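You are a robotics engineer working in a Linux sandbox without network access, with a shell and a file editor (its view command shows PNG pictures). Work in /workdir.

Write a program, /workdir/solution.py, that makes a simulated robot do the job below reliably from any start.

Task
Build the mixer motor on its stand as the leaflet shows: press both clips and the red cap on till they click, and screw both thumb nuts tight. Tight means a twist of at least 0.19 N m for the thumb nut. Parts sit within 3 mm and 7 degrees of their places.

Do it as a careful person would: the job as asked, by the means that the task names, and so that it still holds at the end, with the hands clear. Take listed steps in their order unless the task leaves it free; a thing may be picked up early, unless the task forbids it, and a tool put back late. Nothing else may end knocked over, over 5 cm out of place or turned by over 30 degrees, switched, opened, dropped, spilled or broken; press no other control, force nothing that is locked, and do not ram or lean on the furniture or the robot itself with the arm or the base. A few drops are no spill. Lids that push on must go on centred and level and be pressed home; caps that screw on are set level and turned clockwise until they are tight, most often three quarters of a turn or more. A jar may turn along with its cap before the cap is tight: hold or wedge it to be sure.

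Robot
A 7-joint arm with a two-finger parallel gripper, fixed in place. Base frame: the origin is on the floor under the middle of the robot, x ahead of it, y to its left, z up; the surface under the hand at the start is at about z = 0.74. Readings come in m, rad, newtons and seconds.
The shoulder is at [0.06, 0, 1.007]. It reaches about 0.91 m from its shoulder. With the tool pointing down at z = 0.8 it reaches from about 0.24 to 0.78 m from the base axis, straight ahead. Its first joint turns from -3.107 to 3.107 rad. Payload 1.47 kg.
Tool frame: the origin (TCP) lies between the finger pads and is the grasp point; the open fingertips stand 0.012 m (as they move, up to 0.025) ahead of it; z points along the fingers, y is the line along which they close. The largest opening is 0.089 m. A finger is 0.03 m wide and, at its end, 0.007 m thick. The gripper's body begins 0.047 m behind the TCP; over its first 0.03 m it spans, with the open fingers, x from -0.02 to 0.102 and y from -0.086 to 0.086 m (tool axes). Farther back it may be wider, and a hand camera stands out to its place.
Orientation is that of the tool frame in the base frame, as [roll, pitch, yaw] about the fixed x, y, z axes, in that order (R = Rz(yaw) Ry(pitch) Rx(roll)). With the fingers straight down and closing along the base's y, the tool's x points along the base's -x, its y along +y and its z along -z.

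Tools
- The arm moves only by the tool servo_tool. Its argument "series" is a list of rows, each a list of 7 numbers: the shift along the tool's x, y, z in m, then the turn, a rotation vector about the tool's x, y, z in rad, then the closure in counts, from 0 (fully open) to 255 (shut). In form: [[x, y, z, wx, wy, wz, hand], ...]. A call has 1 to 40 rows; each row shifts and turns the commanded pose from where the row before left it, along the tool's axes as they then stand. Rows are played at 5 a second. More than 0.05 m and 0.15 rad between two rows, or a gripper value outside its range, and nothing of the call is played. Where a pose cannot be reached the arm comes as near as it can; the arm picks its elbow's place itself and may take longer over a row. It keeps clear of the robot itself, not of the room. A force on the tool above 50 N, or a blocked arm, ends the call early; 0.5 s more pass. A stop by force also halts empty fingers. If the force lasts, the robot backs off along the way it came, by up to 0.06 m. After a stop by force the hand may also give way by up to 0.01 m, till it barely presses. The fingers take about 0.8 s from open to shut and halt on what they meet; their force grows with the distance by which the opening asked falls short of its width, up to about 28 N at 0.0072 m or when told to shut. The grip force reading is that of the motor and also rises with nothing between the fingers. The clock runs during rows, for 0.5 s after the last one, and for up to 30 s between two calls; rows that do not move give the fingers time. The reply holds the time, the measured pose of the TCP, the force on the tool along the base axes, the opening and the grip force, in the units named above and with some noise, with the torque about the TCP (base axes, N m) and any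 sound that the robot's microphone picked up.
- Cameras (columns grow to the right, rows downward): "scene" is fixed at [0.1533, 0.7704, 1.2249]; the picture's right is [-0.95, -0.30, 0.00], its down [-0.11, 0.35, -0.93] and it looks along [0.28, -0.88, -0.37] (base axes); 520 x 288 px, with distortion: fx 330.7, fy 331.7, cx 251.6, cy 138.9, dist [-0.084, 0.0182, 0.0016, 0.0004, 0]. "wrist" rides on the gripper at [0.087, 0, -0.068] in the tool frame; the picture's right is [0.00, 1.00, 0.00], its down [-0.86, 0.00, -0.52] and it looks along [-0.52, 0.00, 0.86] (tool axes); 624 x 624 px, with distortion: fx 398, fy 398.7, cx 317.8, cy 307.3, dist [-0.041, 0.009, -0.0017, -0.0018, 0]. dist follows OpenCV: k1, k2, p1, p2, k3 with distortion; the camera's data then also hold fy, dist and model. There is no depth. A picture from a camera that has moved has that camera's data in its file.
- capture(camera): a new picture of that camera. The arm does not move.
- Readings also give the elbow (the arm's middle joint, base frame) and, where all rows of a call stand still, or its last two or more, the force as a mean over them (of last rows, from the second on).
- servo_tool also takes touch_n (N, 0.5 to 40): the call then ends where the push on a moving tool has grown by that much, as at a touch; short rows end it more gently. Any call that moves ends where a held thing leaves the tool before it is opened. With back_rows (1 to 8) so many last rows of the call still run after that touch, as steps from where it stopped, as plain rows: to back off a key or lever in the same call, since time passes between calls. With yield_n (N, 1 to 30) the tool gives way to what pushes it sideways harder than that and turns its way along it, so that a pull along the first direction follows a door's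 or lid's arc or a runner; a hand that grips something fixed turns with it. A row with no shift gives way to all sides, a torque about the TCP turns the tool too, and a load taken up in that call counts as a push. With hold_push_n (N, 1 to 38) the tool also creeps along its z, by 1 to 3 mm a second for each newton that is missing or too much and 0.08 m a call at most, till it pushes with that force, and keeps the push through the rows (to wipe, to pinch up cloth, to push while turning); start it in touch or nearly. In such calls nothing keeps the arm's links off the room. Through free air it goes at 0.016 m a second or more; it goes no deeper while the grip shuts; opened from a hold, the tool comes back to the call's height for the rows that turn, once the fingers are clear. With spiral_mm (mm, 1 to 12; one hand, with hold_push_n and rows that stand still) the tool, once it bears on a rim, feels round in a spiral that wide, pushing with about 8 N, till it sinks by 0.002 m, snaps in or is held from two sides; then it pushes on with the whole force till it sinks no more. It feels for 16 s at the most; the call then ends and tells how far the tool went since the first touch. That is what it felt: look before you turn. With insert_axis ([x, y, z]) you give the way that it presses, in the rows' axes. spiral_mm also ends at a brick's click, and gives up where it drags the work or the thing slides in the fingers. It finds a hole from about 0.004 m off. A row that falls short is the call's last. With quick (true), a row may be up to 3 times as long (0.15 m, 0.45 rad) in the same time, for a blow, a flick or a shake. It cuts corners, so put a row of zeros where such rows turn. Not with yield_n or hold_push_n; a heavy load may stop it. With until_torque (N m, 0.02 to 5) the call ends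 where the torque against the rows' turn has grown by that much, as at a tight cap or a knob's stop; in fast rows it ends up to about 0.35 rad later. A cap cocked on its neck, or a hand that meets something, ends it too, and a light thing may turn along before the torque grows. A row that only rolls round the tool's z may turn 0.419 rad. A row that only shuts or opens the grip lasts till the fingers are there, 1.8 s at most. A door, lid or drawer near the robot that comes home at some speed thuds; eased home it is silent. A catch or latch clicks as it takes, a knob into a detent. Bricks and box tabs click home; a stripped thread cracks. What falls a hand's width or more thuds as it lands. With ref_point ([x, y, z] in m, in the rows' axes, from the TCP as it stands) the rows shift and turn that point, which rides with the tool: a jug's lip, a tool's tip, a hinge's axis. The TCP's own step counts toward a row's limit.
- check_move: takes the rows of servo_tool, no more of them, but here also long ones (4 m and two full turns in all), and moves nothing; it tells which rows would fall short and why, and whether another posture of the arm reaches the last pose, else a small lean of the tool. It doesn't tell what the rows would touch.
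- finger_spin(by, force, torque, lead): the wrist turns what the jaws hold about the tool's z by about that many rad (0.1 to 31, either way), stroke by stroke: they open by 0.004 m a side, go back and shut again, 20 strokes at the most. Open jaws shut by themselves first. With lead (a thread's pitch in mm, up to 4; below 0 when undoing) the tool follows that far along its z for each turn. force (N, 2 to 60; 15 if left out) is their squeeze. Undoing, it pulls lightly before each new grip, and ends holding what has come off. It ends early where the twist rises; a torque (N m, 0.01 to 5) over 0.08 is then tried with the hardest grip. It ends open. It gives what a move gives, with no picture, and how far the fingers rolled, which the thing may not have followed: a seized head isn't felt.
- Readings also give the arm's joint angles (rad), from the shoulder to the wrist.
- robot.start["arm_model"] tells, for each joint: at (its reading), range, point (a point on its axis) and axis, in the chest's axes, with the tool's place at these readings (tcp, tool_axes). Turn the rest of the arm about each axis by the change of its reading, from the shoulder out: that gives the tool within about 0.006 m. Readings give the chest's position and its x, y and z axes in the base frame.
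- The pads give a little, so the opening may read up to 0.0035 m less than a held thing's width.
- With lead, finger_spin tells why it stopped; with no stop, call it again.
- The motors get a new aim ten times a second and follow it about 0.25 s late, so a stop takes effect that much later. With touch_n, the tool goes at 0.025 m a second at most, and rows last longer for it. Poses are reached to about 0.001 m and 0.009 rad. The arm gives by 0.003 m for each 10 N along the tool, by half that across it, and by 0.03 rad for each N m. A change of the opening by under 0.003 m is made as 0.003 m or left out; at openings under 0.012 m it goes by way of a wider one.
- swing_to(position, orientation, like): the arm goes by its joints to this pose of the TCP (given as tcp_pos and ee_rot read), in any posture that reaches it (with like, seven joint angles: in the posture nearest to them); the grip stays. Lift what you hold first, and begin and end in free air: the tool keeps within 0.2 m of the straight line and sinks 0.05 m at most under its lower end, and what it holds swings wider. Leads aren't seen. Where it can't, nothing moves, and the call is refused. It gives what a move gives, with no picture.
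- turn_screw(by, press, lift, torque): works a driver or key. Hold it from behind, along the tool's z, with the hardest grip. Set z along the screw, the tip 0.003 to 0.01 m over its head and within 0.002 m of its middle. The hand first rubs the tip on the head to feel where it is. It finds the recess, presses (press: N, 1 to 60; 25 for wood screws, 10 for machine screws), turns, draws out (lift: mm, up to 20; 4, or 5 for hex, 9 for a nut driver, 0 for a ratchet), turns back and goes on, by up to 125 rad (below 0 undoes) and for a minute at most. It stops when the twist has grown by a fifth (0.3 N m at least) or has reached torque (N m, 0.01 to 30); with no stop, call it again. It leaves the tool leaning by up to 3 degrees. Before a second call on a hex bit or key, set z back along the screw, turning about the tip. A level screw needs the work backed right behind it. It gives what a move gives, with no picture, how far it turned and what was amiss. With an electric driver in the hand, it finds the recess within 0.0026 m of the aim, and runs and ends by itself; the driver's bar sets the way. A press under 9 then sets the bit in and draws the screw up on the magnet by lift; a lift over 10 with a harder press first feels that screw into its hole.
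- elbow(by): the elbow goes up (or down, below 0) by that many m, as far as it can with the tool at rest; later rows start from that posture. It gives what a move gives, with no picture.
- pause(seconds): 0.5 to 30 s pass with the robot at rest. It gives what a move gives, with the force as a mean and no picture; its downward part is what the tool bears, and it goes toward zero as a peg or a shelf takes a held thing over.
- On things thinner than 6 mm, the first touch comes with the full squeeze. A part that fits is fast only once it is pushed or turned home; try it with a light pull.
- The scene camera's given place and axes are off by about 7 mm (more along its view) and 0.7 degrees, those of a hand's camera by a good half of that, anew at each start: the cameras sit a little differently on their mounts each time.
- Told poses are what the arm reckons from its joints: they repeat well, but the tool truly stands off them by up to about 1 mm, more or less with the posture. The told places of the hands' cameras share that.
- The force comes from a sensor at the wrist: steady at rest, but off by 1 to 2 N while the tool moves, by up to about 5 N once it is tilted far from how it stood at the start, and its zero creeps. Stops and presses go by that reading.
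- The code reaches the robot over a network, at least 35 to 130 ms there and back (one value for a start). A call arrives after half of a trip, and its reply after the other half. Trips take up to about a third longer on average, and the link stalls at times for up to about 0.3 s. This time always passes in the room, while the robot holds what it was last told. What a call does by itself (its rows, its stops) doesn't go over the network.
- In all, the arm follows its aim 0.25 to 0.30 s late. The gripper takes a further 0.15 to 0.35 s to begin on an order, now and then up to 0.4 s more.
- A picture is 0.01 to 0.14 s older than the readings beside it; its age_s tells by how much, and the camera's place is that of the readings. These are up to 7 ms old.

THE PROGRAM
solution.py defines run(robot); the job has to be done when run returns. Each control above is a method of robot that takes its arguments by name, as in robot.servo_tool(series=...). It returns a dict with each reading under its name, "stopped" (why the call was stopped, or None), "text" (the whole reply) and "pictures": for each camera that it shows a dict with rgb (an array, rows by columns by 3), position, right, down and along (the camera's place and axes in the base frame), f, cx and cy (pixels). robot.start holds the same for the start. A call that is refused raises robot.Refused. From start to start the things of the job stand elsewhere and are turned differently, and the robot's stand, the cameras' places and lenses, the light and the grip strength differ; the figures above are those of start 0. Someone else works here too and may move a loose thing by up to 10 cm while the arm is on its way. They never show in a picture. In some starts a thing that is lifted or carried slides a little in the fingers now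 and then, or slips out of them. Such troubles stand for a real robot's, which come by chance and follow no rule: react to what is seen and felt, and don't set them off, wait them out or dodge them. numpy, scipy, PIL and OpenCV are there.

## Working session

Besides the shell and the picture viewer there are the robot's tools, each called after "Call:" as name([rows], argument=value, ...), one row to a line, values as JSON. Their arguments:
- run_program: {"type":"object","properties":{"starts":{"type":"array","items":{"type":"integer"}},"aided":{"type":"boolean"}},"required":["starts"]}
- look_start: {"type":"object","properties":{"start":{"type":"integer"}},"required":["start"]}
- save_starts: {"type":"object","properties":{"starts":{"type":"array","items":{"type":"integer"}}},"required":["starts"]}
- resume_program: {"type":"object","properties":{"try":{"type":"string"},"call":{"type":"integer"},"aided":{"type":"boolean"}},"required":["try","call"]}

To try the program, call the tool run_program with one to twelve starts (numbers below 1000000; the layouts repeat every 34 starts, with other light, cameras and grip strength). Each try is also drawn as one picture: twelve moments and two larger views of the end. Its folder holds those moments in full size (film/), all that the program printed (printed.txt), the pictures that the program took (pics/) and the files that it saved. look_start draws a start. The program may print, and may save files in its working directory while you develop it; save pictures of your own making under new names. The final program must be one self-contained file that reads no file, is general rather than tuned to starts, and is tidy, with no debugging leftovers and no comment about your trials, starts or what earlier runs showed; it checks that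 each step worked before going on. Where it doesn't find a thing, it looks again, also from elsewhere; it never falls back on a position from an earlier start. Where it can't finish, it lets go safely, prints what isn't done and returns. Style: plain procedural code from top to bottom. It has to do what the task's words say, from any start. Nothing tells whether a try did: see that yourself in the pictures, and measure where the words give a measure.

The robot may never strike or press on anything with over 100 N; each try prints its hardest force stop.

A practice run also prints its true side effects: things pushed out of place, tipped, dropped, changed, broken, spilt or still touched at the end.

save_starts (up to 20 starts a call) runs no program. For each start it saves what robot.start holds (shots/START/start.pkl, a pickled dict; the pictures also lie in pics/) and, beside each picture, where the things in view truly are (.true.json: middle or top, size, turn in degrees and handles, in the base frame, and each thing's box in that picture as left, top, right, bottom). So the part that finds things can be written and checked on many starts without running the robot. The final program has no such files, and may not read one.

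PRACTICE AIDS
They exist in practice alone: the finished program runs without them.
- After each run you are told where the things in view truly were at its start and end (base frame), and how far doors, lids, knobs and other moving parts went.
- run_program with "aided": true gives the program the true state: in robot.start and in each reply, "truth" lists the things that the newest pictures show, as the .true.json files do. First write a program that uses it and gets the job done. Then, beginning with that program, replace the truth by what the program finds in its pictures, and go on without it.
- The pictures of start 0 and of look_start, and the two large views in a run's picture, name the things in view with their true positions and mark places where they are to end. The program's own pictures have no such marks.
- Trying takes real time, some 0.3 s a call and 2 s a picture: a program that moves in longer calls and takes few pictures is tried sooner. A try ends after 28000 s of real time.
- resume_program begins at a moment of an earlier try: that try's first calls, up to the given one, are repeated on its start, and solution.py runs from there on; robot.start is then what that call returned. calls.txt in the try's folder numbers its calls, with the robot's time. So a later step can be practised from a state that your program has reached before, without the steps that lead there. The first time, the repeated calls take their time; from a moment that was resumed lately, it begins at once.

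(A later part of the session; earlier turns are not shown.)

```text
start 154: the program ran to its end; ended at 1767 s after 1021 calls; force stops 0; side effects: none; picture: runs/027_start154/film.png
truly, at the start (base frame, m): motor bearing middle [0.439, -0.305, 0.744], turned -86.0 degrees; motor bearing middle [0.389, 0.132, 0.744], turned 15.0 degrees; mixer armature middle [0.393, 0.027, 0.81], turned 44.0 degrees; air baffle middle [0.547, -0.444, 0.755], turned 42.0 degrees; wound stator middle [0.573, -0.293, 0.767], turned 94.0 degrees; insulating collar middle [0.418, -0.41, 0.749], turned -106.0 degrees; brush plate middle [0.471, -0.191, 0.746], turned 109.0 degrees; motor brush middle [0.407, -0.084, 0.748], turned -109.0 degrees; copper choke middle [0.38, 0.286, 0.749], turned 15.0 degrees; motor brush middle [0.428, 0.292, 0.757], turned 60.0 degrees; copper choke middle [0.685, 0.231, 0.749], turned -58.0 degrees; bearing bridge middle [0.668, -0.417, 0.757], turned -77.0 degrees; brush clip middle [0.589, -0.017, 0.752], turned 170.0 degrees; thumb nut middle [0.458, -0.006, 0.754], turned 94.0 degrees; brush clip middle [0.579, 0.176, 0.755], turned -20.0 degrees; thumb nut middle [0.456, -0.081, 0.754], turned -30.0 degrees
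truly, at the end (base frame, m): mixer armature middle [0.555, -0.075, 0.817], turned 46.0 degrees; air baffle middle [0.555, -0.075, 0.777], turned 90.0 degrees; wound stator middle [0.555, -0.075, 0.81], turned 90.0 degrees; insulating collar middle [0.555, -0.075, 0.837], turned -90.0 degrees; brush plate middle [0.555, -0.075, 0.852], turned 90.0 degrees; motor brush middle [0.575, -0.075, 0.859], turned 90.0 degrees; bearing bridge middle [0.555, -0.075, 0.867], turned -90.0 degrees; brush clip middle [0.534, -0.075, 0.863], turned -90.0 degrees; thumb nut middle [0.555, -0.113, 0.892], turned 132.0 degrees; brush clip middle [0.576, -0.075, 0.863], turned 90.0 degrees; thumb nut middle [0.555, -0.037, 0.892], turned -59.0 degrees; bearing cap middle [0.555, -0.075, 0.885], turned 6.0 degrees; motor leaflet middle [0.744, -0.095, 0.873], turned -90.0 degrees; motor parts board middle [0.52, 0.17, 0.753], turned -90.0 degrees
                                                                                                                                                                                                                                                                                                                                                                                                                                                                                                                                                                                                                                                                                                                                                                                                                                                                                                                                                                                                                                                                                                                                                                                                                                                                                                                                                                                                                                                                                                              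                                                                                                                                                                                                                                                                                                                                                                                                                                                                                                                                                                                                                                                                                                                                                                                                                                                                                                                                                                                                                                                                                    .

start 155: the program ran to its end; ended at 485 s after 310 calls; force stops 0; side effects: none; picture: runs/027_start155/film.png
truly, at the start (base frame, m): motor bearing middle [0.49, 0.506, 0.744], turned -170.0 degrees; motor bearing middle [0.148, 0.307, 0.744], turned 176.0 degrees; mixer armature middle [0.359, 0.176, 0.81], turned 153.0 degrees; air baffle middle [0.588, -0.015, 0.755], turned 154.0 degrees; wound stator middle [0.48, 0.132, 0.767], turned -164.0 degrees; insulating collar middle [0.618, 0.101, 0.749], turned 137.0 degrees; brush plate middle [0.792, -0.024, 0.746], turned -20.0 degrees; motor brush middle [0.137, 0.397, 0.748], turned -67.0 degrees; copper choke middle [0.109, 0.364, 0.749], turned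 -144.0 degrees; motor brush middle [0.55, 0.223, 0.754], turned -179.0 degrees; copper choke middle [0.42, 0.242, 0.745], turned -112.0 degrees; bearing bridge middle [0.647, -0.113, 0.757], turned -148.0 degrees; brush clip middle [0.269, 0.175, 0.746], turned 174.0 degrees; thumb nut middle [0.264, 0.545, 0.754], turned 146.0 degrees; brush clip middle [0.383, 0.085, 0.746], turned -32.0 degrees; thumb nut middle [0.32, 0.31, 0.763], turned 65.0 degrees
truly, at the end (base frame, m): motor bearing middle [0.148, 0.307, 0.744], turned 176.0 degrees; mixer armature middle [0.517, 0.198, 0.817], turned 168.0 degrees; air baffle middle [0.517, 0.198, 0.777], turned 135.0 degrees; wound stator middle [0.517, 0.198, 0.81], turned -45.0 degrees; insulating collar middle [0.517, 0.198, 0.837], turned 135.0 degrees; brush plate middle [0.516, 0.198, 0.852], turned -46.0 degrees; motor brush middle [0.137, 0.397, 0.748], turned -67.0 degrees; copper choke middle [0.501, 0.213, 0.86], turned -145.0 degrees; motor brush middle [0.55, 0.223, 0.754], turned -179.0 degrees; copper choke middle [0.576, 0.237, 0.746], turned 127.0 degrees; bearing bridge middle [0.647, -0.113, 0.757], turned -148.0 degrees; brush clip middle [0.269, 0.175, 0.746], turned 174.0 degrees; thumb nut middle [0.264, 0.545, 0.754], turned 146.0 degrees; brush clip middle [0.383, 0.085, 0.746], turned -32.0 degrees; thumb nut middle [0.32, 0.31, 0.763], turned 65.0 degrees; bearing cap middle [0.229, 0.395, 0.756], turned -126.0 degrees
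                                                                                                                                                                                                                                                                                                                                                                                                                                                                                                                                                                                                                                                                                                                                                                                                                                                                                                                                                                                                                                                                                                                                                                                                                                                                                                                                                                                                                                                                                                                                                                                                                                                                                                                                                                                                                                                                                                                                                                                                                                                                                                                                                                                                                                                                                                                                                                                                                                                                                                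                                                                                                  .
```

```bash
cd /workdir; W=700 python sm.py 027 2>&1 | cut -c1-900
```

```text
027_start139 [] |0 beari@21(c16 L50>50) ?[38] REFUSED swing_to it found no way there; nothing moved ?[40] servo_tool {'out of reach, approached as far as the arm can': "ro resync@41:[-0.4 -0.16 26.07] |2 baffl@87 yield@105:-1.17 resync@111:[ 0.15 0.72 -1.59] |6 choke@186 insp@210:0.47/0.6 T[0.1, -0.6, 0.7] |10 clip@283 pressT15 |11 clip@317 pressF25 pressF38 clip@485 pressT14 |14 cap@562 pressT11 |15 nut@597>rest nut@618 yield@636:-0.21 spin21z184 spin16z182 spin2z182 |16 nut@644>rest nut@662 yield@680:-0.61 spin18z184 spin16z181 spin4z179 END 17 1157s 

027_start140 [] |10 clip@265 pressT15 |11 clip@301 pressT15 |12 bridg@336 yield@358:2.54  |14 cap@387 pressT12 |15 nut@419 yield@437:-0.27 spin18z185 spin16z183 spin7z181 spin6z181 spin10z180 !no free way for the arm. nut@447 !no free way for the arm. nut@450 !no free way for the arm. nut@453 !no free way for the arm. nut@456 !no free way for the arm. nut@459 ! ... ut@462 !no free way for the arm. nut@465 !no free way for the arm. nut@468 !no free way for the arm. nut@471 !no free way for the arm. nut@474 !no free way for the arm. nut@477 !no free way for the arm. nut@480 !no free way for the arm. nut@483 !no free way for the arm. nut@486 !no free way for the arm. nut@489 !no free way for the arm. END 15 974s 

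027_start145 [] |2 baffl@71 yield@90:-1.12 |3 stato@96 !the stator is no longer where it was. stato@109 |4 colla@132 yield@150:1.17  resync@153:[ 0. -0.2 -2.9] 0. |5 plate@156 yield@175:2.01  |8 brush@226 yield@251:0.26  resync@254:[-0.6 1. -1.9] 0.0 |10 clip@282 !the clip has slipped. clip@300 pressT14 |11 clip@335 pressT15 |14 cap@417 yield@436:0.64  pressT10 resync@445:[ 0.4 -0.6 -2.5] 0 |15 nut@448 yield@467:-0.83 spin20z185 spin16z183 spin2z182 |16 nut@475>rest nut@498 yield@517:0.02  spin21z183 spin16z181 spin10z181 spin0z181 END 17 1023s 

027_start146 [] |4 colla@118 hold[0.36, 0.48, -1.02, -0.07, -1.4, -0.87, 5.49] |6 choke@165 insp@188:0.47/0.57 T[0.9, 0.8, 1.1] |8 brush@211 yield@233:-0.8  resync@236:[ 0.71 -0.85 -1.58 |10 clip@265>rest(c14 L50>40) clip@286 pressT15 |11 clip@324 pressT12 |14 cap@402 yield@422:0.56  pressT10 resync@432:[ 0.14 -0.14 -2.4  |15 nut@435 yield@453:-0.01 spin16z184 spin16z182 spin9z180 spin2z181 |16 nut@462 yield@481:-0.24 spin17z184 spin16z181 spin6z180 END 17 990s 

027_start148 [] |0 brush@25>rest beari@47 insp@74:0.37/0.5 T[1.6, -3.0, 5.0, 19.0] insp@77:0.32/0.86 T[1.6, -3.0, 5.0, 19.0] insp@81:0.33/0.8 T[1.6, -3.0, 5.0, 19.0] beari@81>rest(c27 L55>63) beari@92 insp@122:0.4/0.46 T[0.9, -0.9, 4.0, 16.0] |1 armat@122 yield@143:5.29  yield@150:5.71  spiral@151:[-2.19 1.72 5.31]  resync@154:[-0.56 1.27 -1.09] yield@160:17.84 ... /0.72 T[0.2, -0.2, 8.0, 1.0] baffl@260 yield@280:8.06  yield@289:8.73  spiral@290:[-0.27 0.63 7.63]  yield@298:8.23  spiral@299:[-0.13 -0.68 6.83] !the air baffle does not go to its place. ?[306] servo_tool {'stopped in row 3': 'the force on the tool passed it !a move was stopped: stopped in row 3: the forc !the air baffle was not found. END 2 915s 

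027_start149 [] |0 brush@23>rest clip@44>rest beari@65 |3 stato@143 yield@162:-1.13 |5 plate@190 yield@209:2.6 F resync@212:[-0.78 -0.35 -4.2  insp@215:0.56/0.67 T[-0.8, -0.6, 0.1] |10 clip@313 pressT16 |11 clip@350 blocked@359:[0.06 0.27 4.03] [ !something is in the way of the fingers at the  clip@367 blocked@376:[-0.06 0.14 3.15]  !something is in the way of the fingers at the  clip@396 pressT14 |14 cap@477 pressT-1 |15 nut@500 yield@518:0.11  spin20z185 spin16z183 spin2z183 |16 nut@526 yield@544:-0.37 spin19z185 spin16z182 spin4z182 END 17 1033s 

027_start150 [] |6 choke@181(c19 L55>35) insp@206:0.31/0.55 T[-0.1, 1.2, 1.5] |10 clip@276 ~thud !the clip has slipped. ~thud clip@307 ~thud !the clip has slipped. clip@344>rest(c17 L30>60) ?[361] REFUSED swing_to it found no way there; nothing moved clip@369(c12 L35>55) pressT14 |11 !the clip was not found. END 11 823s 

027_start151 [] |1 armat@46(c14 L10>53) |4 colla@124 !the collar has slipped. colla@143 |5 plate@165 yield@185:1.81  |10 clip@289 pressT14 |11 clip@330 pressT15 |12 bridg@368 hold[0.27, 0.3, 0.65, -0.02, 0.33, 0.0, 0.21] |14 cap@413 yield@431:0.21  pressT10 |15 nut@443 yield@461:0.43  spin17z183 spin16z181 spin7z180 |16 nut@469 yield@488:1.02  spin18z187 spin16z185 spin9z183 END 17 966s 

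027_start152 [] |0 clip@21>rest beari@40(c12 L0>0) |8 brush@231>rest(c23 L30>60) brush@251 !the brush is no longer where it was. brush@263>rest(c16 L60>30) brush@282 |10 clip@331 pressT16 |11 clip@366 pressT16 |14 cap@448 pressT10 |15 nut@478 yield@497:-0.7  spin20z185 spin16z182 spin7z181 spin0z181 |16 nut@506 yield@524:-0.81 spin18z185 spin16z182 spin4z182 END 17 1047s 

027_start153 ['brush'] |2 baffl@82 yield@100:80.18 hold[0.47, 0.63, -0.24, 0.04, -0.34, -4.0, -0.34] |7 choke@206 yield@225:0.16  resync@228:[-0.57 0.14 -2.6 ] |8 brush@231 insp@256:0.65/0.76 T[-0.5, 0.5, 1.5] |10 clip@326 pressT15 |11 clip@364 pressT15 |13 beari@428 insp@450:0.63/0.69 T[0.3, 0.5, 4.0, 9.0] |14 cap@450 pressT11 |15 nut@486 yield@509:-0.23 spin21z183 spin16z181 spin7z181 |16 nut@517>rest nut@535 yield@553:-0.35 spin18z185 spin16z182 spin4z182 END 17 1038s 

027_start154 [] |2 baffl@73 hold[0.28, 0.49, -2.1, 0.01, 0.13, -1.45, -4.3] |3 stato@96 yield@115:3.21  |6 choke@167 yield@186:4.77  yield@194:5.42  spiral@195:[-3.94 -0.99 -1.38 insp@200:0.47/0.58 T[-0.6, -0.0, 1.5] pressF13 insp@217:0.47/0.57 T[-0.6, -0.0, 1.5] |7 choke@217 yield@236:8.49  |8 brush@249 insp@272:0.66/0.78 T[0.9, 0.6, 1.5] pressF13 insp@290:0.5 ... 825:[ 0.3 -0.5 -2.5] 0 |14 cap@828 pressT11 |15 nut@862 yield@882:-0.73 spin19z184 spin16z182 spin3z181 |16 nut@890>rest(c15 L60>30) nut@908>rest nut@928 !the thumb nut has slipped. nut@946>rest(c15 L60>30) nut@967>rest ?[980] REFUSED swing_to it found no way there; nothing moved nut@990 yield@1008:-0.23 spin19z185 spin16z182 spin4z182 END 17 1767s 

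027_start155 [] |0 beari@21(c16 L50>50) ?[36] REFUSED swing_to it found no way there; nothing moved |1 armat@55 hold[0.35, 0.39, -0.15, 0.24, -0.59, 0.17, 0.0] |2 baffl@81 yield@99:-1.56 |3 stato@104 hold[0.35, 0.49, -0.71, 0.03, 0.85, -0.21, 5.44] yield@124:2.54  |4 colla@130 yield@150:2.18  |5 plate@155 hold[0.54, 0.0, 2.36, -0.0, -0.95, 0.22, -0.01] |6 choke@179>rest choke@200(c16 L60>30) ?[213] REFUSED swing_to it found no way there; nothing moved !the choke has slipped. choke@224 |7 !no way was found to take the choke. END 7 485s 
```

```bash
cd /workdir && tail -n 45 runs/027_start140/printed.txt | cut -c1-200
```

```text
[424 537s] refit 0.78 [0.59 0.  ] [-120.08    1.48   23.71] 0.0 T[0.1,-0.7,-0.3]
[427 541s] grip 25.5 25.4 27.0 [0.5 0.2 0.7] [-0.14  0.04  0.1 ]
[433 547s] hold 0.67 0.0 [-0.08 -0.04 -0.19] [-0.19 -0.  ] T[-0.3,-0.8,-0.6]
[433 547s] host 0.69 [ 0.2   0.11 -0.63] 0.0
[436 551s] set -0.27 True [-0.01  0.3 ] [-37.8    0.33 144.6 ]
[437 552s] yield -0.27 False [-0.01  0.3 ] [-0.3 -0.2  2.9]
[438 616s] spin 17.8 [-38.27  -0.38 184.99] None
[439 677s] spin 15.71 [-38.34   0.26 182.59] None
[440 750s] spin 7.07 [-38.13   0.33 181.39] None
[441 829s] spin 6.21 [-38.41   0.19 181.39] None
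[442 892s] spin 10.12 [-38.41  -0.52 180.19] None
Trying again: no free way for the arm.
[447 898s] PLAN thumb nut 1.46 w 25.4 lean 0 0 lift 0.0 seat
Trying again: no free way for the arm.
[450 903s] PLAN thumb nut 1.46 w 25.4 lean 0 0 lift 0.0 seat
Trying again: no free way for the arm.
[453 908s] PLAN thumb nut 1.46 w 25.4 lean 0 0 lift 0.0 seat
Trying again: no free way for the arm.
[456 912s] PLAN thumb nut 1.46 w 25.4 lean 0 0 lift 0.0 seat
Trying again: no free way for the arm.
[459 917s] PLAN thumb nut 1.46 w 25.4 lean 0 0 lift 0.0 seat
Trying again: no free way for the arm.
[462 922s] PLAN thumb nut 1.46 w 25.4 lean 0 0 lift 0.0 seat
Trying again: no free way for the arm.
[465 926s] PLAN thumb nut 1.46 w 25.4 lean 0 0 lift 0.0 seat
Trying again: no free way for the arm.
[468 931s] PLAN thumb nut 1.46 w 25.4 lean 0 0 lift 0.0 seat
Trying again: no free way for the arm.
[471 936s] PLAN thumb nut 1.46 w 25.4 lean 0 0 lift 0.0 seat
Trying again: no free way for the arm.
[474 940s] PLAN thumb nut 1.46 w 25.4 lean 0 0 lift 0.0 seat
Trying again: no free way for the arm.
[477 945s] PLAN thumb nut 1.46 w 25.4 lean 0 0 lift 0.0 seat
Trying again: no free way for the arm.
[480 950s] PLAN thumb nut 1.46 w 25.4 lean 0 0 lift 0.0 seat
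Trying again: no free way for the arm.
[483 954s] PLAN thumb nut 1.46 w 25.4 lean 0 0 lift 0.0 seat
Trying again: no free way for the arm.
[486 959s] PLAN thumb nut 1.46 w 25.4 lean 0 0 lift 0.0 seat
Trying again: no free way for the arm.
[489 964s] PLAN thumb nut 1.46 w 25.4 lean 0 0 lift 0.0 seat
Trying again: no free way for the arm.
Trying again: no free way for the arm.
[496 974s] END 15
                                                                                                                                                                                                        
```

```bash
cd /workdir && sed -n '/^\[436\]/,/^\[450\]/p' runs/027_start140/log.txt | cut -c1-420; echo; grep -h finger_spin runs/027_start151/log.txt | cut -c1-420
```

```text
[436] servo_tool 1 {'touch_n': 3.0} t=551.3 rt=947 p=[0.4898, 0.2957, 0.9272] F=[0.4, 0.3, 0.9] M=[-0.03, 0.01, -0.01] w=0.0255 g=26.8 q=[0.653, 0.208, -0.052, 1.901, 0.01, 1.033, 0.592] {'stopped in row 1': "the force on the tool changed by as much as was asked; the commanded pose now lies on the row's line, as far along as the tool got"}
[437] servo_tool 1 {'touch_n': 7, 'yield_n': 1.5} t=552.1 rt=948 p=[0.4898, 0.2957, 0.9272] F=[-0.3, -0.2, 2.9] M=[-0.07, 0.04, 0.0] w=0.0255 g=27.0 q=[0.653, 0.209, -0.052, 1.899, 0.009, 1.035, 0.592] 
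[438] finger_spin  {'by': 31, 'torque': 0.3, 'lead': 1.0} t=615.8 rt=1008 p=[0.489, 0.2955, 0.9246] F=[0.2, -0.2, 0.1] M=[0.03, 0.02, -0.01] w=0.0395 g=0.1 q=[0.62, 0.206, -0.016, 1.915, -0.003, 1.018, 2.705] {'mean force': [0.1, -0.08, -0.01], 'fingers rolled': 17.802, 'strokes': 7}
[439] finger_spin  {'by': 31, 'torque': 0.3, 'lead': 1.0} t=677.4 rt=1111 p=[0.4894, 0.296, 0.9222] F=[0.3, 0.0, 0.3] M=[0.0, 0.03, -0.01] w=0.0384 g=0.0 q=[0.574, 0.211, 0.035, 1.909, -0.017, 1.019, 2.719] {'mean force': [0.32, 0.12, 0.19], 'fingers rolled': 15.708, 'strokes': 6}
[440] finger_spin  {'by': 31, 'torque': 0.3, 'lead': 1.0} t=749.8 rt=1341 p=[0.4896, 0.2959, 0.921] F=[0.4, 0.1, 0.3] M=[-0.01, 0.05, -0.01] w=0.0384 g=0.0 q=[0.435, 0.216, 0.187, 1.913, -0.063, 1.014, 1.075] {'mean force': [0.17, 0.14, 0.36], 'fingers rolled': 7.069, 'strokes': 8}
[441] finger_spin  {'by': 31, 'torque': 0.3, 'lead': 1.0} t=829.1 rt=1634 p=[0.4893, 0.296, 0.921] F=[0.2, 0.3, 0.4] M=[-0.04, 0.02, -0.01] w=0.0384 g=0.1 q=[1.759, 0.787, -1.463, 1.857, 0.81, 1.288, 2.164] {'mean force': [0.6, -0.23, -0.08], 'fingers rolled': 6.213, 'strokes': 11}
[442] finger_spin  {'by': 31, 'torque': 0.3, 'lead': 1.0} t=891.8 rt=1837 p=[0.4888, 0.2955, 0.9198] F=[-0.2, 0.1, 0.8] M=[0.0, -0.04, -0.01] w=0.0384 g=0.0 q=[1.674, 1.459, -1.894, 1.805, 1.374, 1.85, 3.056] {'mean force': [-0.49, 0.38, 0.82], 'fingers rolled': 10.123, 'strokes': 6}
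[443] servo_tool 1  t=893.1 rt=1839 p=[0.4888, 0.2955, 0.9198] F=[-0.1, -0.1, 0.5] M=[0.02, -0.02, -0.02] w=0.0304 g=0.0 q=[1.674, 1.459, -1.894, 1.805, 1.374, 1.85, 3.056] {'mean force': [-0.27, -0.03, 0.55]}
[444] servo_tool 2  t=894.1 rt=1840 p=[0.4889, 0.2958, 0.9592] F=[-0.3, 0.1, 0.3] M=[-0.01, -0.04, -0.02] w=0.0304 g=0.0 q=[1.621, 1.454, -1.988, 1.735, 1.367, 1.953, 3.056] 
[445] capture
[446] pause  {'seconds': 1} t=897.2 rt=1846 p=[0.4886, 0.2956, 0.9591] F=[-0.2, 0.2, 0.3] M=[-0.03, -0.04, -0.02] w=0.0304 g=0.0 q=[1.623, 1.454, -1.986, 1.735, 1.367, 1.953, 3.056] {'mean force': [-0.25, 0.06, 0.36]}
[447] servo_tool 1  t=898.0 rt=1847 p=[0.4884, 0.2955, 0.9602] F=[-0.4, 0.0, 0.4] M=[0.0, -0.07, -0.01] w=0.0304 g=0.1 q=[1.623, 1.452, -1.988, 1.733, 1.365, 1.955, 3.056] 
[448] servo_tool 1  t=899.5 rt=1848 p=[0.4884, 0.2956, 0.9602] F=[-0.3, 0.1, 0.4] M=[-0.02, -0.05, -0.01] w=0.0376 g=0.0 q=[1.623, 1.45, -1.988, 1.733, 1.365, 1.955, 3.056] {'mean force': [-0.34, 0.03, 0.43]}
[449] pause  {'seconds': 1} t=902.2 rt=1851 p=[0.4884, 0.2956, 0.9602] F=[-0.4, 0.1, 0.5] M=[-0.02, -0.07, -0.01] w=0.0376 g=0.0 q=[1.623, 1.45, -1.988, 1.733, 1.365, 1.955, 3.056] {'mean force': [-0.37, 0.08, 0.47]}
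[450] servo_tool 1  t=903.1 rt=1852 p=[0.4884, 0.2956, 0.9602] F=[-0.3, 0.1, 0.6] M=[-0.02, -0.04, -0.01] w=0.0376 g=0.1 q=[1.623, 1.45, -1.988, 1.733, 1.365, 1.955, 3.056] {'mean force': [-0.38, 0.08, 0.45]}

[462] finger_spin  {'by': 31, 'torque': 0.3, 'lead': 1.0} t=617.7 rt=969 p=[0.4893, 0.2244, 0.9231] F=[0.8, -0.5, -0.1] M=[0.08, 0.13, 0.02] w=0.0391 g=0.1 q=[0.414, 0.099, 0.068, 2.051, -0.005, 0.998, 2.663] {'mean force': [0.71, -0.37, -0.15], 'fingers rolled': 17.104, 'strokes': 6}
[463] finger_spin  {'by': 31, 'torque': 0.3, 'lead': 1.0} t=679.2 rt=1059 p=[0.4893, 0.2242, 0.9204] F=[0.5, -0.5, -0.1] M=[0.08, 0.09, 0.01] w=0.0391 g=0.0 q=[0.38, 0.099, 0.101, 2.061, -0.005, 0.984, 2.669] {'mean force': [0.55, -0.59, -0.19], 'fingers rolled': 15.708, 'strokes': 6}
[464] finger_spin  {'by': 31, 'torque': 0.3, 'lead': 1.0} t=727.6 rt=1163 p=[0.4894, 0.2246, 0.9201] F=[0.7, -0.7, 0.0] M=[0.1, 0.1, 0.0] w=0.04 g=0.0 q=[0.302, 0.105, 0.18, 2.056, -0.003, 0.99, 1.101] {'mean force': [0.66, -0.67, 0.02], 'fingers rolled': 7.418, 'strokes': 5}
[489] finger_spin  {'by': 31, 'torque': 0.3, 'lead': 1.0} t=812.5 rt=1275 p=[0.5427, 0.1707, 0.9268] F=[0.5, -0.4, 0.0] M=[0.05, 0.09, 0.01] w=0.0384 g=0.1 q=[0.421, 0.187, -0.084, 1.929, 0.016, 1.038, 2.779] {'mean force': [0.45, -0.31, -0.07], 'fingers rolled': 17.628, 'strokes': 7}
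[490] finger_spin  {'by': 31, 'torque': 0.3, 'lead': 1.0} t=873.4 rt=1384 p=[0.543, 0.1708, 0.9244] F=[0.5, -0.7, 0.2] M=[0.1, 0.09, 0.01] w=0.0384 g=0.2 q=[0.407, 0.188, -0.073, 1.934, 0.024, 1.03, 2.772] {'mean force': [0.51, -0.53, 0.18], 'fingers rolled': 15.708, 'strokes': 6}
[491] finger_spin  {'by': 31, 'torque': 0.3, 'lead': 1.0} t=957.8 rt=1594 p=[0.5431, 0.1709, 0.923] F=[0.4, -0.6, 0.2] M=[0.08, 0.06, 0.0] w=0.0389 g=0.0 q=[0.098, 0.192, 0.26, 1.941, -0.059, 1.021, -1.093] {'mean force': [0.42, -0.67, 0.27], 'fingers rolled': 8.954, 'strokes': 9}
```

```bash
cd /workdir && grep -h finger_spin runs/027_start{139,145,146,149,152,153,154}/log.txt | sed -E 's/\{.by.*lead.: 1.0\}//; s/rt=[0-9]+ //; s/F=\[[^]]*\] //; s/.mean force.: \[[^]]*\], //' | cut -c1-360; grep -A12 "^\[464\]" runs/027_start151/log.txt | head -3 | cut -c1-300; grep "spin" runs/027_start151/printed.txt | cut -c1-300
```

```text
[637] finger_spin   t=849.5 p=[0.5051, 0.2129, 0.9246] M=[0.01, 0.0, -0.01] w=0.0383 g=0.0 q=[0.449, 0.126, -0.002, 2.014, 0.003, 1.009, 2.717] {'fingers rolled': 20.595, 'strokes': 7}
[638] finger_spin   t=910.8 p=[0.505, 0.2131, 0.9221] M=[0.01, 0.04, 0.0] w=0.0383 g=0.1 q=[0.396, 0.122, 0.051, 2.03, 0.0, 0.988, 2.719] {'fingers rolled': 15.708, 'strokes': 6}
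[639] finger_spin   t=945.1 p=[0.5055, 0.213, 0.9223] M=[0.04, 0.05, 0.0] w=0.0389 g=0.0 q=[0.302, 0.129, 0.145, 2.018, -0.014, 1.0, 1.117] {'fingers rolled': 2.374, 'strokes': 4}
[681] finger_spin   t=1053.3 p=[0.5049, 0.137, 0.9239] M=[0.0, 0.04, 0.0] w=0.0383 g=0.0 q=[0.215, 0.035, 0.084, 2.129, 0.002, 0.979, 2.567] {'fingers rolled': 17.977, 'strokes': 7}
[682] finger_spin   t=1114.9 p=[0.5048, 0.137, 0.9209] M=[0.07, 0.01, 0.01] w=0.0383 g=0.0 q=[0.192, 0.028, 0.11, 2.149, -0.01, 0.953, 2.587] {'fingers rolled': 15.708, 'strokes': 6}
[683] finger_spin   t=1149.5 p=[0.5054, 0.1373, 0.9196] M=[0.02, 0.02, 0.0] w=0.0383 g=0.1 q=[0.15, 0.035, 0.15, 2.145, -0.005, 0.953, -0.199] {'fingers rolled': 4.067, 'strokes': 4}
[468] finger_spin   t=661.5 p=[0.5553, -0.137, 0.9248] M=[0.01, 0.02, 0.0] w=0.0384 g=0.1 q=[0.061, 0.206, -0.36, 1.923, 0.096, 1.038, 2.726] {'fingers rolled': 19.548, 'strokes': 7}
[469] finger_spin   t=723.3 p=[0.5557, -0.1368, 0.9229] M=[0.02, 0.03, 0.0] w=0.0384 g=0.1 q=[0.077, 0.206, -0.374, 1.934, 0.098, 1.021, 2.733] {'fingers rolled': 15.708, 'strokes': 6}
[470] finger_spin   t=748.1 p=[0.5554, -0.1364, 0.9219] M=[0.06, -0.01, 0.0] w=0.0384 g=0.0 q=[-0.014, 0.197, -0.278, 1.939, 0.08, 1.016, 1.672] {'fingers rolled': 2.339, 'strokes': 3}
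[518] finger_spin   t=871.8 p=[0.555, -0.2126, 0.9232] M=[0.03, 0.03, 0.0] w=0.0384 g=0.0 q=[0.073, 0.304, -0.532, 1.831, 0.173, 1.052, 2.534] {'fingers rolled': 21.118, 'strokes': 7}
[519] finger_spin   t=933.2 p=[0.5553, -0.2128, 0.9213] M=[0.04, 0.03, -0.01] w=0.0384 g=0.1 q=[0.073, 0.318, -0.536, 1.817, 0.176, 1.066, 2.717] {'fingers rolled': 15.882, 'strokes': 6}
[520] finger_spin   t=1001.9 p=[0.5554, -0.2128, 0.9211] M=[0.04, 0.06, -0.01] w=0.0384 g=0.0 q=[-0.286, 0.278, -0.131, 1.824, 0.04, 1.049, -0.497] {'fingers rolled': 9.652, 'strokes': 7}
[521] finger_spin   t=1014.5 p=[0.5556, -0.2127, 0.921] M=[0.04, 0.0, -0.01] w=0.0384 g=0.1 q=[-0.279, 0.281, -0.138, 1.82, 0.038, 1.052, -0.445] {'fingers rolled': 0.017, 'strokes': 2}
[454] finger_spin   t=620.6 p=[0.5247, 0.2603, 0.9243] M=[0.07, -0.08, 0.0] w=0.0392 g=0.1 q=[0.559, 0.244, -0.058, 1.861, 0.031, 1.035, 2.751] {'fingers rolled': 15.882, 'strokes': 6}
[455] finger_spin   t=682.3 p=[0.5244, 0.2606, 0.9218] M=[0.08, -0.06, 0.01] w=0.0392 g=0.0 q=[0.553, 0.237, -0.047, 1.881, 0.023, 1.007, 2.766] {'fingers rolled': 15.708, 'strokes': 6}
[456] finger_spin   t=760.9 p=[0.5244, 0.2605, 0.9203] M=[0.02, -0.1, 0.0] w=0.0397 g=0.1 q=[0.328, 0.246, 0.201, 1.88, -0.059, 1.011, 0.367] {'fingers rolled': 8.744, 'strokes': 9}
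[457] finger_spin   t=788.7 p=[0.5244, 0.2605, 0.9204] M=[0.1, -0.12, 0.01] w=0.0387 g=0.0 q=[0.489, 0.244, 0.026, 1.874, -0.012, 1.016, 2.046] {'fingers rolled': 1.571, 'strokes': 4}
[482] finger_spin   t=873.0 p=[0.5787, 0.2072, 0.9234] M=[0.14, -0.14, 0.0] w=0.0387 g=0.0 q=[0.534, 0.335, -0.176, 1.744, 0.065, 1.068, 2.698] {'fingers rolled': 16.755, 'strokes': 6}
[483] finger_spin   t=934.1 p=[0.5781, 0.2066, 0.921] M=[0.16, -0.1, -0.01] w=0.0387 g=0.0 q=[0.536, 0.337, -0.183, 1.747, 0.084, 1.066, 2.683] {'fingers rolled': 15.708, 'strokes': 6}
[484] finger_spin   t=980.7 p=[0.5779, 0.2065, 0.9199] M=[0.18, -0.12, 0.0] w=0.0387 g=0.1 q=[0.398, 0.328, -0.028, 1.758, 0.028, 1.052, 1.527] {'fingers rolled': 5.707, 'strokes': 5}
[519] finger_spin   t=743.8 p=[0.5254, 0.2602, 0.9253] M=[0.0, 0.08, 0.01] w=0.0384 g=0.1 q=[0.635, 0.246, -0.141, 1.861, 0.054, 1.035, 2.836] {'fingers rolled': 20.42, 'strokes': 7}
[520] finger_spin   t=805.4 p=[0.5253, 0.2603, 0.9227] M=[-0.06, 0.06, 0.01] w=0.0384 g=0.0 q=[0.56, 0.237, -0.056, 1.878, 0.021, 1.009, 2.693] {'fingers rolled': 15.533, 'strokes': 6}
[521] finger_spin   t=839.4 p=[0.5251, 0.2601, 0.9231] M=[-0.04, 0.03, 0.02] w=0.0387 g=0.1 q=[0.283, 0.241, 0.244, 1.881, -0.063, 1.009, -0.169] {'fingers rolled': 1.902, 'strokes': 4}
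[545] finger_spin   t=929.0 p=[0.5792, 0.2068, 0.9251] M=[-0.06, 0.04, 0.03] w=0.039 g=0.1 q=[0.592, 0.333, -0.239, 1.747, 0.079, 1.063, 2.869] {'fingers rolled': 19.024, 'strokes': 7}
[546] finger_spin   t=990.8 p=[0.5792, 0.2067, 0.9223] M=[-0.01, 0.13, 0.03] w=0.039 g=0.0 q=[0.55, 0.34, -0.194, 1.738, 0.068, 1.072, 2.71] {'fingers rolled': 15.533, 'strokes': 6}
[547] finger_spin   t=1025.0 p=[0.5791, 0.207, 0.9221] M=[-0.04, 0.11, 0.02] w=0.0397 g=0.0 q=[0.166, 0.339, 0.248, 1.747, -0.101, 1.061, -0.585] {'fingers rolled': 3.595, 'strokes': 4}
[498] finger_spin   t=693.4 p=[0.4559, -0.0369, 0.9248] M=[0.01, 0.08, 0.02] w=0.0383 g=0.1 q=[-0.335, -0.192, 0.229, 2.368, 0.065, 0.963, 2.824] {'fingers rolled': 19.722, 'strokes': 7}
[499] finger_spin   t=755.6 p=[0.4542, -0.037, 0.9223] M=[0.02, 0.05, 0.02] w=0.0383 g=0.1 q=[-0.302, -0.201, 0.201, 2.388, 0.052, 0.942, 2.658] {'fingers rolled': 15.533, 'strokes': 6}
[500] finger_spin   t=831.4 p=[0.4548, -0.0368, 0.9212] M=[0.08, 0.06, 0.03] w=0.0383 g=0.0 q=[-0.253, -0.19, 0.155, 2.381, 0.035, 0.949, -0.086] {'fingers rolled': 6.894, 'strokes': 8}
[501] finger_spin   t=843.9 p=[0.4548, -0.0368, 0.9211] M=[0.08, 0.03, 0.02] w=0.0389 g=0.1 q=[-0.26, -0.19, 0.162, 2.381, 0.037, 0.948, 0.047] {'fingers rolled': 0.017, 'strokes': 2}
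[525] finger_spin   t=932.3 p=[0.4546, -0.1131, 0.9249] M=[0.08, 0.04, 0.03] w=0.0392 g=0.1 q=[-0.36, -0.145, 0.073, 2.325, 0.028, 0.963, 2.749] {'fingers rolled': 18.5, 'strokes': 7}
[526] finger_spin   t=994.4 p=[0.4554, -0.1129, 0.9221] M=[0.13, 0.07, 0.03] w=0.0392 g=0.1 q=[-0.337, -0.147, 0.054, 2.339, 0.017, 0.939, 2.763] {'fingers rolled': 15.708, 'strokes': 6}
[527] finger_spin   t=1037.3 p=[0.4549, -0.1131, 0.9221] M=[0.1, 0.07, 0.02] w=0.0396 g=0.0 q=[-0.119, -0.148, -0.161, 2.339, -0.016, 0.942, -0.255] {'fingers rolled': 4.049, 'strokes': 5}
[510] finger_spin   t=693.9 p=[0.5955, 0.3302, 0.9226] M=[0.03, -0.03, 0.0] w=0.0387 g=0.1 q=[0.827, 0.628, -0.394, 1.335, 0.241, 1.234, 2.698] {'fingers rolled': 21.118, 'strokes': 7}
[511] finger_spin   t=756.3 p=[0.596, 0.3303, 0.9207] M=[0.02, -0.04, 0.0] w=0.0396 g=0.0 q=[0.78, 0.63, -0.332, 1.323, 0.213, 1.241, 2.883] {'fingers rolled': 15.882, 'strokes': 6}
[512] finger_spin   t=826.3 p=[0.595, 0.3305, 0.9201] M=[0.01, -0.07, 0.01] w=0.0387 g=0.1 q=[0.466, 0.602, 0.122, 1.342, -0.072, 1.213, 0.421] {'fingers rolled': 6.632, 'strokes': 8}
[554] finger_spin   t=932.1 p=[0.6491, 0.2766, 0.9244] M=[0.05, -0.06, 0.01] w=0.0385 g=0.1 q=[0.675, 0.717, -0.377, 1.182, 0.25, 1.293, 2.845] {'fingers rolled': 18.5, 'strokes': 7}
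[555] finger_spin   t=994.2 p=[0.6487, 0.2766, 0.9217] M=[0.03, -0.07, 0.01] w=0.0385 g=0.1 q=[0.663, 0.709, -0.36, 1.203, 0.251, 1.274, 2.843] {'fingers rolled': 15.708, 'strokes': 6}
[556] finger_spin   t=1028.6 p=[0.6488, 0.2767, 0.9211] M=[0.04, -0.06, 0.0] w=0.0385 g=0.0 q=[0.419, 0.691, 0.023, 1.192, 0.002, 1.269, 0.771] {'fingers rolled': 3.578, 'strokes': 4}
[883] finger_spin   t=1335.3 p=[0.555, -0.0364, 0.9238] M=[-0.06, -0.04, 0.0] w=0.0384 g=0.1 q=[0.11, 0.133, -0.192, 2.012, 0.03, 0.998, 2.609] {'fingers rolled': 19.199, 'strokes': 7}
[884] finger_spin   t=1398.5 p=[0.5551, -0.0365, 0.9214] M=[-0.07, -0.06, 0.0] w=0.0384 g=0.1 q=[0.117, 0.136, -0.204, 2.016, 0.049, 0.991, 2.594] {'fingers rolled': 15.708, 'strokes': 6}
[885] finger_spin   t=1425.5 p=[0.5548, -0.0366, 0.921] M=[-0.04, -0.06, 0.01] w=0.0384 g=0.2 q=[0.096, 0.133, -0.18, 2.021, 0.04, 0.984, 2.264] {'fingers rolled': 2.88, 'strokes': 3}
[1009] finger_spin   t=1661.5 p=[0.5557, -0.1124, 0.9246] M=[-0.08, -0.05, 0.0] w=0.0384 g=0.0 q=[0.119, 0.187, -0.367, 1.951, 0.084, 1.028, 2.688] {'fingers rolled': 18.675, 'strokes': 7}
[1010] finger_spin   t=1723.1 p=[0.5558, -0.1123, 0.9219] M=[-0.06, -0.07, -0.01] w=0.0384 g=0.0 q=[0.096, 0.176, -0.337, 1.972, 0.073, 0.998, 2.707] {'fingers rolled': 15.708, 'strokes': 6}
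[1011] finger_spin   t=1757.8 p=[0.5557, -0.1122, 0.9214] M=[-0.07, -0.06, 0.0] w=0.0384 g=0.0 q=[-0.157, 0.173, -0.068, 1.963, 0.016, 1.007, -0.677] {'fingers rolled': 3.595, 'strokes': 4}
[464] finger_spin  {'by': 31, 'torque': 0.3, 'lead': 1.0} t=727.6 rt=1163 p=[0.4894, 0.2246, 0.9201] F=[0.7, -0.7, 0.0] M=[0.1, 0.1, 0.0] w=0.04 g=0.0 q=[0.302, 0.105, 0.18, 2.056, -0.003, 0.99, 1.101] {'mean force': [0.66, -0.67, 0.02], 'fingers rolled': 7.418, 'strokes': 5}
[465] servo_tool 1  t=728.8 rt=1165 p=[0.4894, 0.2246, 0.9201] F=[0.5, -0.7, 0.0] M=[0.1, 0.09, 0.01] w=0.0308 g=0.1 q=[0.302, 0.105, 0.18, 2.056, -0.003, 0.99, 1.101] {'mean force': [0.6, -0.7, 0.02]}
[466] servo_tool 2  t=729.8 rt=1166 p=[0.4887, 0.2244, 0.9599] F=[0.4, -0.7, -0.4] M=[0.11, 0.06, 0.0] w=0.0308 g=0.2 q=[0.3, 0.059, 0.18, 1.991, 0.005, 1.096, 1.096] 
[462 618s] spin 17.1 [-36.95  -0.91 183.23] None
[463 679s] spin 15.71 [-36.81  -1.05 180.53] None
[464 728s] spin 7.42 [-37.02  -0.69 180.23] the twist at the wrist rose to the torque asked for
[489 812s] spin 17.63 [ 38.78  -0.96 186.93] None
[490 873s] spin 15.71 [ 38.92  -0.68 184.53] None
[491 958s] spin 8.95 [ 38.92  -0.54 183.13] the twist at the wrist rose to the torque asked for
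```

```bash
cd /workdir && grep -h "\] spin" runs/0{18,19,20,21,22,23,24,26,27}_start*/printed.txt 2>/dev/null | sed -E 's/.*\] *//' | sort | uniq -c | sort -rn | cut -c1-250; grep -n "finger_spin" runs/027_start140/calls.txt | cut -c1-300; ls runs/027_start140; grep -h "\] grip 25" runs/027_start1{39,40,45,46,49,51,52,53,54}/printed.txt | cut -c1-60
```

```text
    189 None
     85 the twist at the wrist rose to the torque asked for
      3 it turns too hard, or the strokes slip, at about 0.25 N m
      2 the grip shut on nothing
438:438 615.8 s finger_spin
439:439 677.4 s finger_spin
440:440 749.8 s finger_spin
441:441 829.1 s finger_spin
442:442 891.8 s finger_spin
calls.txt
cp_0.pkl
cp_1.pkl
cp_10.pkl
cp_11.pkl
cp_12.pkl
cp_13.pkl
cp_14.pkl
cp_15.pkl
cp_2.pkl
cp_3.pkl
cp_4.pkl
cp_5.pkl
cp_6.pkl
cp_7.pkl
cp_8.pkl
cp_9.pkl
film
film.png
log.txt
pics
printed.txt
solution.py
v
[35 81s] grip 25.9 26 28.1 [-0.1 -1.2 -1.2] [-0.12  0.08  0.
[549 686s] grip 25.6 26 27.7 [ 0.4 -0.2  0.1] [ 0.13 -0.26 -
[607 751s] grip 25.2 25.4 27.7 [-0.3 -0.6 -0.6] [0.02 0.01 0
[627 776s] grip 25.2 25.4 27.4 [-0.3 -0.2 -0.1] [-0.12 -0.02
[653 960s] grip 25.2 25.4 28.6 [-0.5 -0.8 -0.9] [ 0.12  0.51
[671 981s] grip 25.2 25.4 27.9 [0.3 0.1 0. ] [ 0.05 -0.33 -0
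[31 65s] grip 25.5 26 27.6 [0.1 0.  0.1] [-0.22  0.06 -0.52]
[373 487s] grip 25.8 26 26.6 [0.1 0.3 0.8] [-0.1  -0.01  0.3
[427 541s] grip 25.5 25.4 27.0 [0.5 0.2 0.7] [-0.14  0.04  0
[30 65s] grip 25.7 26 27.6 [0.  0.1 0.1] [-0.42 -0.07 -0.23]
[458 587s] grip 25.7 25.4 28.3 [ 0.  -0.1 -0.1] [-0.1   0.21
[486 769s] grip 25.7 25.4 27.8 [-0.4 -0.1 -0.8] [-0.42  0.4 
[30 64s] grip 25.9 26 28.0 [-0.7 -0.6  2.2] [-0.08 -0.48  1.
[389 489s] grip 25.9 26 27.6 [-0.5 -1.1 -0.5] [ 0.35 -0.05  
[445 547s] grip 25.9 25.4 27.7 [-0.5 -0.3  0. ] [ 0.03 -0.08
[472 802s] grip 25.9 25.4 27.8 [-0.6 -0.5 -0.1] [ 0.18  0.3 
[76 141s] grip 25.9 26 27.7 [ 0.   0.2 -0.2] [0.26 0.34 0.75
[464 622s] grip 25.9 26 27.7 [ 0.1 -0.4  0.1] [ 0.16  0.18 -
[509 668s] grip 25.6 25.4 27.8 [ 0.3 -1.   0.6] [0.34 0.29 0
[535 853s] grip 25.9 25.4 27.8 [0.3 0.2 0.3] [0.35 0.33 0.69
[30 59s] grip 25.5 26 23.5 [ 0.  -0.2  0. ] [-0.17  0.15  0.
[400 491s] grip 25.3 26 23.1 [ 0.7 -0.2  0.4] [0.01 0.54 0.3
[478 740s] grip 25.5 25.4 24.0 [ 0.  -0.4  0.2] [ 0.03 -0.73
[51 97s] grip 25.6 26 27.6 [0.2 0.1 0.3] [ 0.05 -0.23  0.41]
[435 563s] grip 25.9 26 27.7 [ 0.1 -0.1  0.2] [-0.11 -0.32 -
[487 616s] grip 25.2 25.4 28.2 [ 0.3 -0.2  0.6] [ 0.4  -0.15
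[515 857s] grip 25.9 25.4 27.9 [ 0.3 -0.2  0.2] [-0.06  0.1 
[34 74s] grip 25.3 26 28.1 [-0.3 -0.2  0.1] [-0.27  0.41 -0.
[437 551s] grip 25.5 26 27.7 [ 0.  -0.1  0.7] [0.27 0.18 0.2
[526 840s] grip 25.5 25.4 28.1 [ 0.  -0.4  0.2] [0.33 0.21 0
[544 860s] grip 25.5 25.4 27.6 [ 0.  -0.3  0.5] [ 0.06  0.86
[813 1197s] grip 25.1 26 27.9 [-0.7  0.5  0.3] [-0.47 -0.35 
[873 1261s] grip 25.1 25.4 27.4 [-1.   0.2  0.1] [-0.01 -0.0
[918 1473s] grip 25.1 25.4 28.0 [-0.4  0.3  0.2] [ 0.24 -0.3
[937 1497s] grip 25.1 25.4 27.8 [-1.1  0.6  0.7] [ 0.34 -0.0
[977 1561s] grip 25.1 25.4 28.1 [-0.6  0.2  0. ] [-0.15 -0.4
[999 1587s] grip 25.1 25.4 27.8 [-1.5  0.6  0.5] [ 0.57 -0.2
```

```bash
cd /workdir && sed -n '1,75p' runs/027_start148/printed.txt | cut -c1-190 | sed -n '8,62p'
```

```text
[25 37s] find thumb nut [0.67 0.8 ] [[-248.0, -127.0, 24.0], [108.0, 8.0, 15.0]]
[25 37s] find bearing [0.36 0.74 0.76] [[-268.0, -68.0, 14.0], [-159.0, -39.0, 14.0]]
[25 37s] find clip [0.77 0.76] [[-84.0, 34.0, 7.0], [-354.0, -72.0, 16.0]]
[25 37s] find brush [0.79 0.81] [[23.0, -63.0, 4.0], [-120.0, -51.0, 18.0]]
[25 37s] find choke [0.73 0.67] [[-398.0, -25.0, 9.0], [-335.0, 115.0, 10.0]]
[25 37s] SURVEY []
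== checkpoint 0 at call 25
[25 37s] PLAN brush 9.22 w 16.8 lean 0 0 lift 0.0 [-252.14  -15.78   13.55]
[31 68s] refit 0.84 [0.65 0.04] [ 23.84 -63.14   3.95] 90.0 T[-0.4,-0.,,0.1] tilt90
[34 72s] refit 0.82 [0.33 0.34] [ 23.67 -63.23   4.26] 90.0 T[-0.3,0.1,-0.3] tilt90
[34 72s] weigh 0.35
[37 76s] grip 16.9 16.8 28.0 [0.  0.2 0.6] [ 0.6   0.22 -0.45]
[43 89s] hold 0.63 0.0 [-0.77  0.    0.02] [ 0.13 -0.02] T[0.3,1.2,-0.7] tilt90
[45 91s] set -0.33 True [0.14 0.68] [-252.07  -15.16   13.38]
[47 94s] PLAN bearing 8.38 w 26 lean 0 0 lift 31.75 seat
[52 109s] refit 0.76 [0.69 0.  ] [-159.31  -38.85   13.65] 0.0 T[-0.4,0.8,-0.6]
[54 112s] refit 0.73 [0.52 0.  ] [-159.27  -38.81   13.83] 0.0 T[-0.4,0.7,-0.8]
[57 116s] grip 25.2 26 27.9 [ 0.1 -0.1  0.1] [-0.21  0.5  -0.48]
[66 128s] hold 0.69 0.0 [ 0.45 -0.05  0.04] [-0.02  0.  ] T[-1.1,1.1,-0.6]
[66 128s] host 0.66 [ 0.4  -0.49 -0.28] 0.0
[68 130s] set -2.14 False [0.28 0.26] [ 0.74 -0.14 45.79]
[74 135s] host 0.67 [ 0.38 -0.33 -0.24] -0.0
[74 135s] inspect 0.37 0.5 [-0.94 -0.14  4.95] 10.01 true T[1.6,-3.,,5.,] tilt19
[77 138s] host 0.7 [ 0.3  -0.4  -0.53] 0.0
[77 138s] inspect 0.32 0.86 [ 2.68 -3.6   5.94] 15.28 true T[1.6,-3.,,5.,] tilt19
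[81 141s] host 0.67 [ 0.15 -0.25 -0.63] 0.0
[81 141s] inspect 0.33 0.8 [ 1.28 -2.67  7.61] 8.73 true T[1.6,-3.,,5.,] tilt19
[81 141s] PLAN bearing 27.32 w 26 lean 55 63 lift 0.0 [-198.   -48.     9.6]
[87 161s] refit 0.62 [1.13 3.45] [ 1.79 -3.22 27.49] 8.9 T[-0.2,0.2,-2.5] tilt19
[92 169s] refit 0.72 [1.47 9.58] [ 1.79 -3.23 25.84] 16.26 T[-0.2,0.2,-0.8] tilt19
[92 169s] PLAN bearing 8.75 w 26 lean 0 0 lift 31.05 seat
[98 187s] refit 0.78 [0.28 0.  ] [-268.21  -67.9    13.64] 0.0 T[0.3,1.,-0.6]
[100 191s] refit 0.75 [0.6 0. ] [-268.22  -67.77   14.11] 0.0 T[0.3,0.9,-1.1]
[103 195s] grip 25.9 26 28.0 [ 0.  -0.4  0.8] [-0.06  0.8  -0.46]
[112 208s] hold 0.69 0.0 [ 0.41 -0.05  0.19] [-0.02  0.  ] T[-0.5,0.5,-0.6]
[112 208s] host 0.66 [ 0.4  -0.19 -0.19] -0.0
[115 211s] set -1.72 False [0.17 0.6 ] [ 0.53  0.39 45.42]
[122 218s] host 0.66 [ 0.56 -0.42 -0.71] 0.0
[122 218s] inspect 0.4 0.46 [ 0.43 -0.38  2.01] 7.77 true T[0.9,-0.9,4.,] tilt16
== checkpoint 1 at call 122
[122 218s] PLAN armature 1.0 w 22 lean 0 0 lift 0.0 seat
[126 231s] refit 0.63 [0.76 0.  ] [ -34.12 -148.61   69.76] 0.0 T[-0.6,0.7,0.2]
[128 233s] refit 0.65 [0.24 0.  ] [ -34.3  -148.19   70.1 ] 0.0 T[-0.4,0.3,-0.1]
[131 238s] grip 22.0 22 27.5 [0.  0.2 0.9] [ 0.15  0.14 -0.26]
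[140 248s] hold 0.47 0.0 [ 0.17  0.33 -0.21] [0.01 0.  ] T[-0.5,1.,,0.3]
[140 248s] host 0.42 [0.14 0.15 0.02] -0.0
[142 250s] set 27.29 True [-0.7   0.52] [-0.84  1.18 34.31]
[143 252s] yield 5.29 True [0.29 0.24] [ 0.4  0.1 -1.6]
[147 256s] hold 0.47 0.49 [ 0.23 -0.1  -0.2 ] [ 0.05 -0.  ] T[-0.6,0.5,-0.8]
[147 256s] host 0.4 [-0.1   0.09 -0.  ] -0.0
[149 259s] set 5.81 True [-0.42  0.09] [-0.66  0.88 12.82]
[150 260s] yield 5.71 True [-0.28  0.65] [ 0.4 -0.1 -1.2]
   [151] servo_tool {'the tool went since the first touch': [-0.001, 0.002, -0.0005]}
[151 277s] spiral [-2.19  1.72  5.31] [-1.5 -1.8  4.2]
[154 280s] resync [-0.56  1.27 -1.09] 0.78
```

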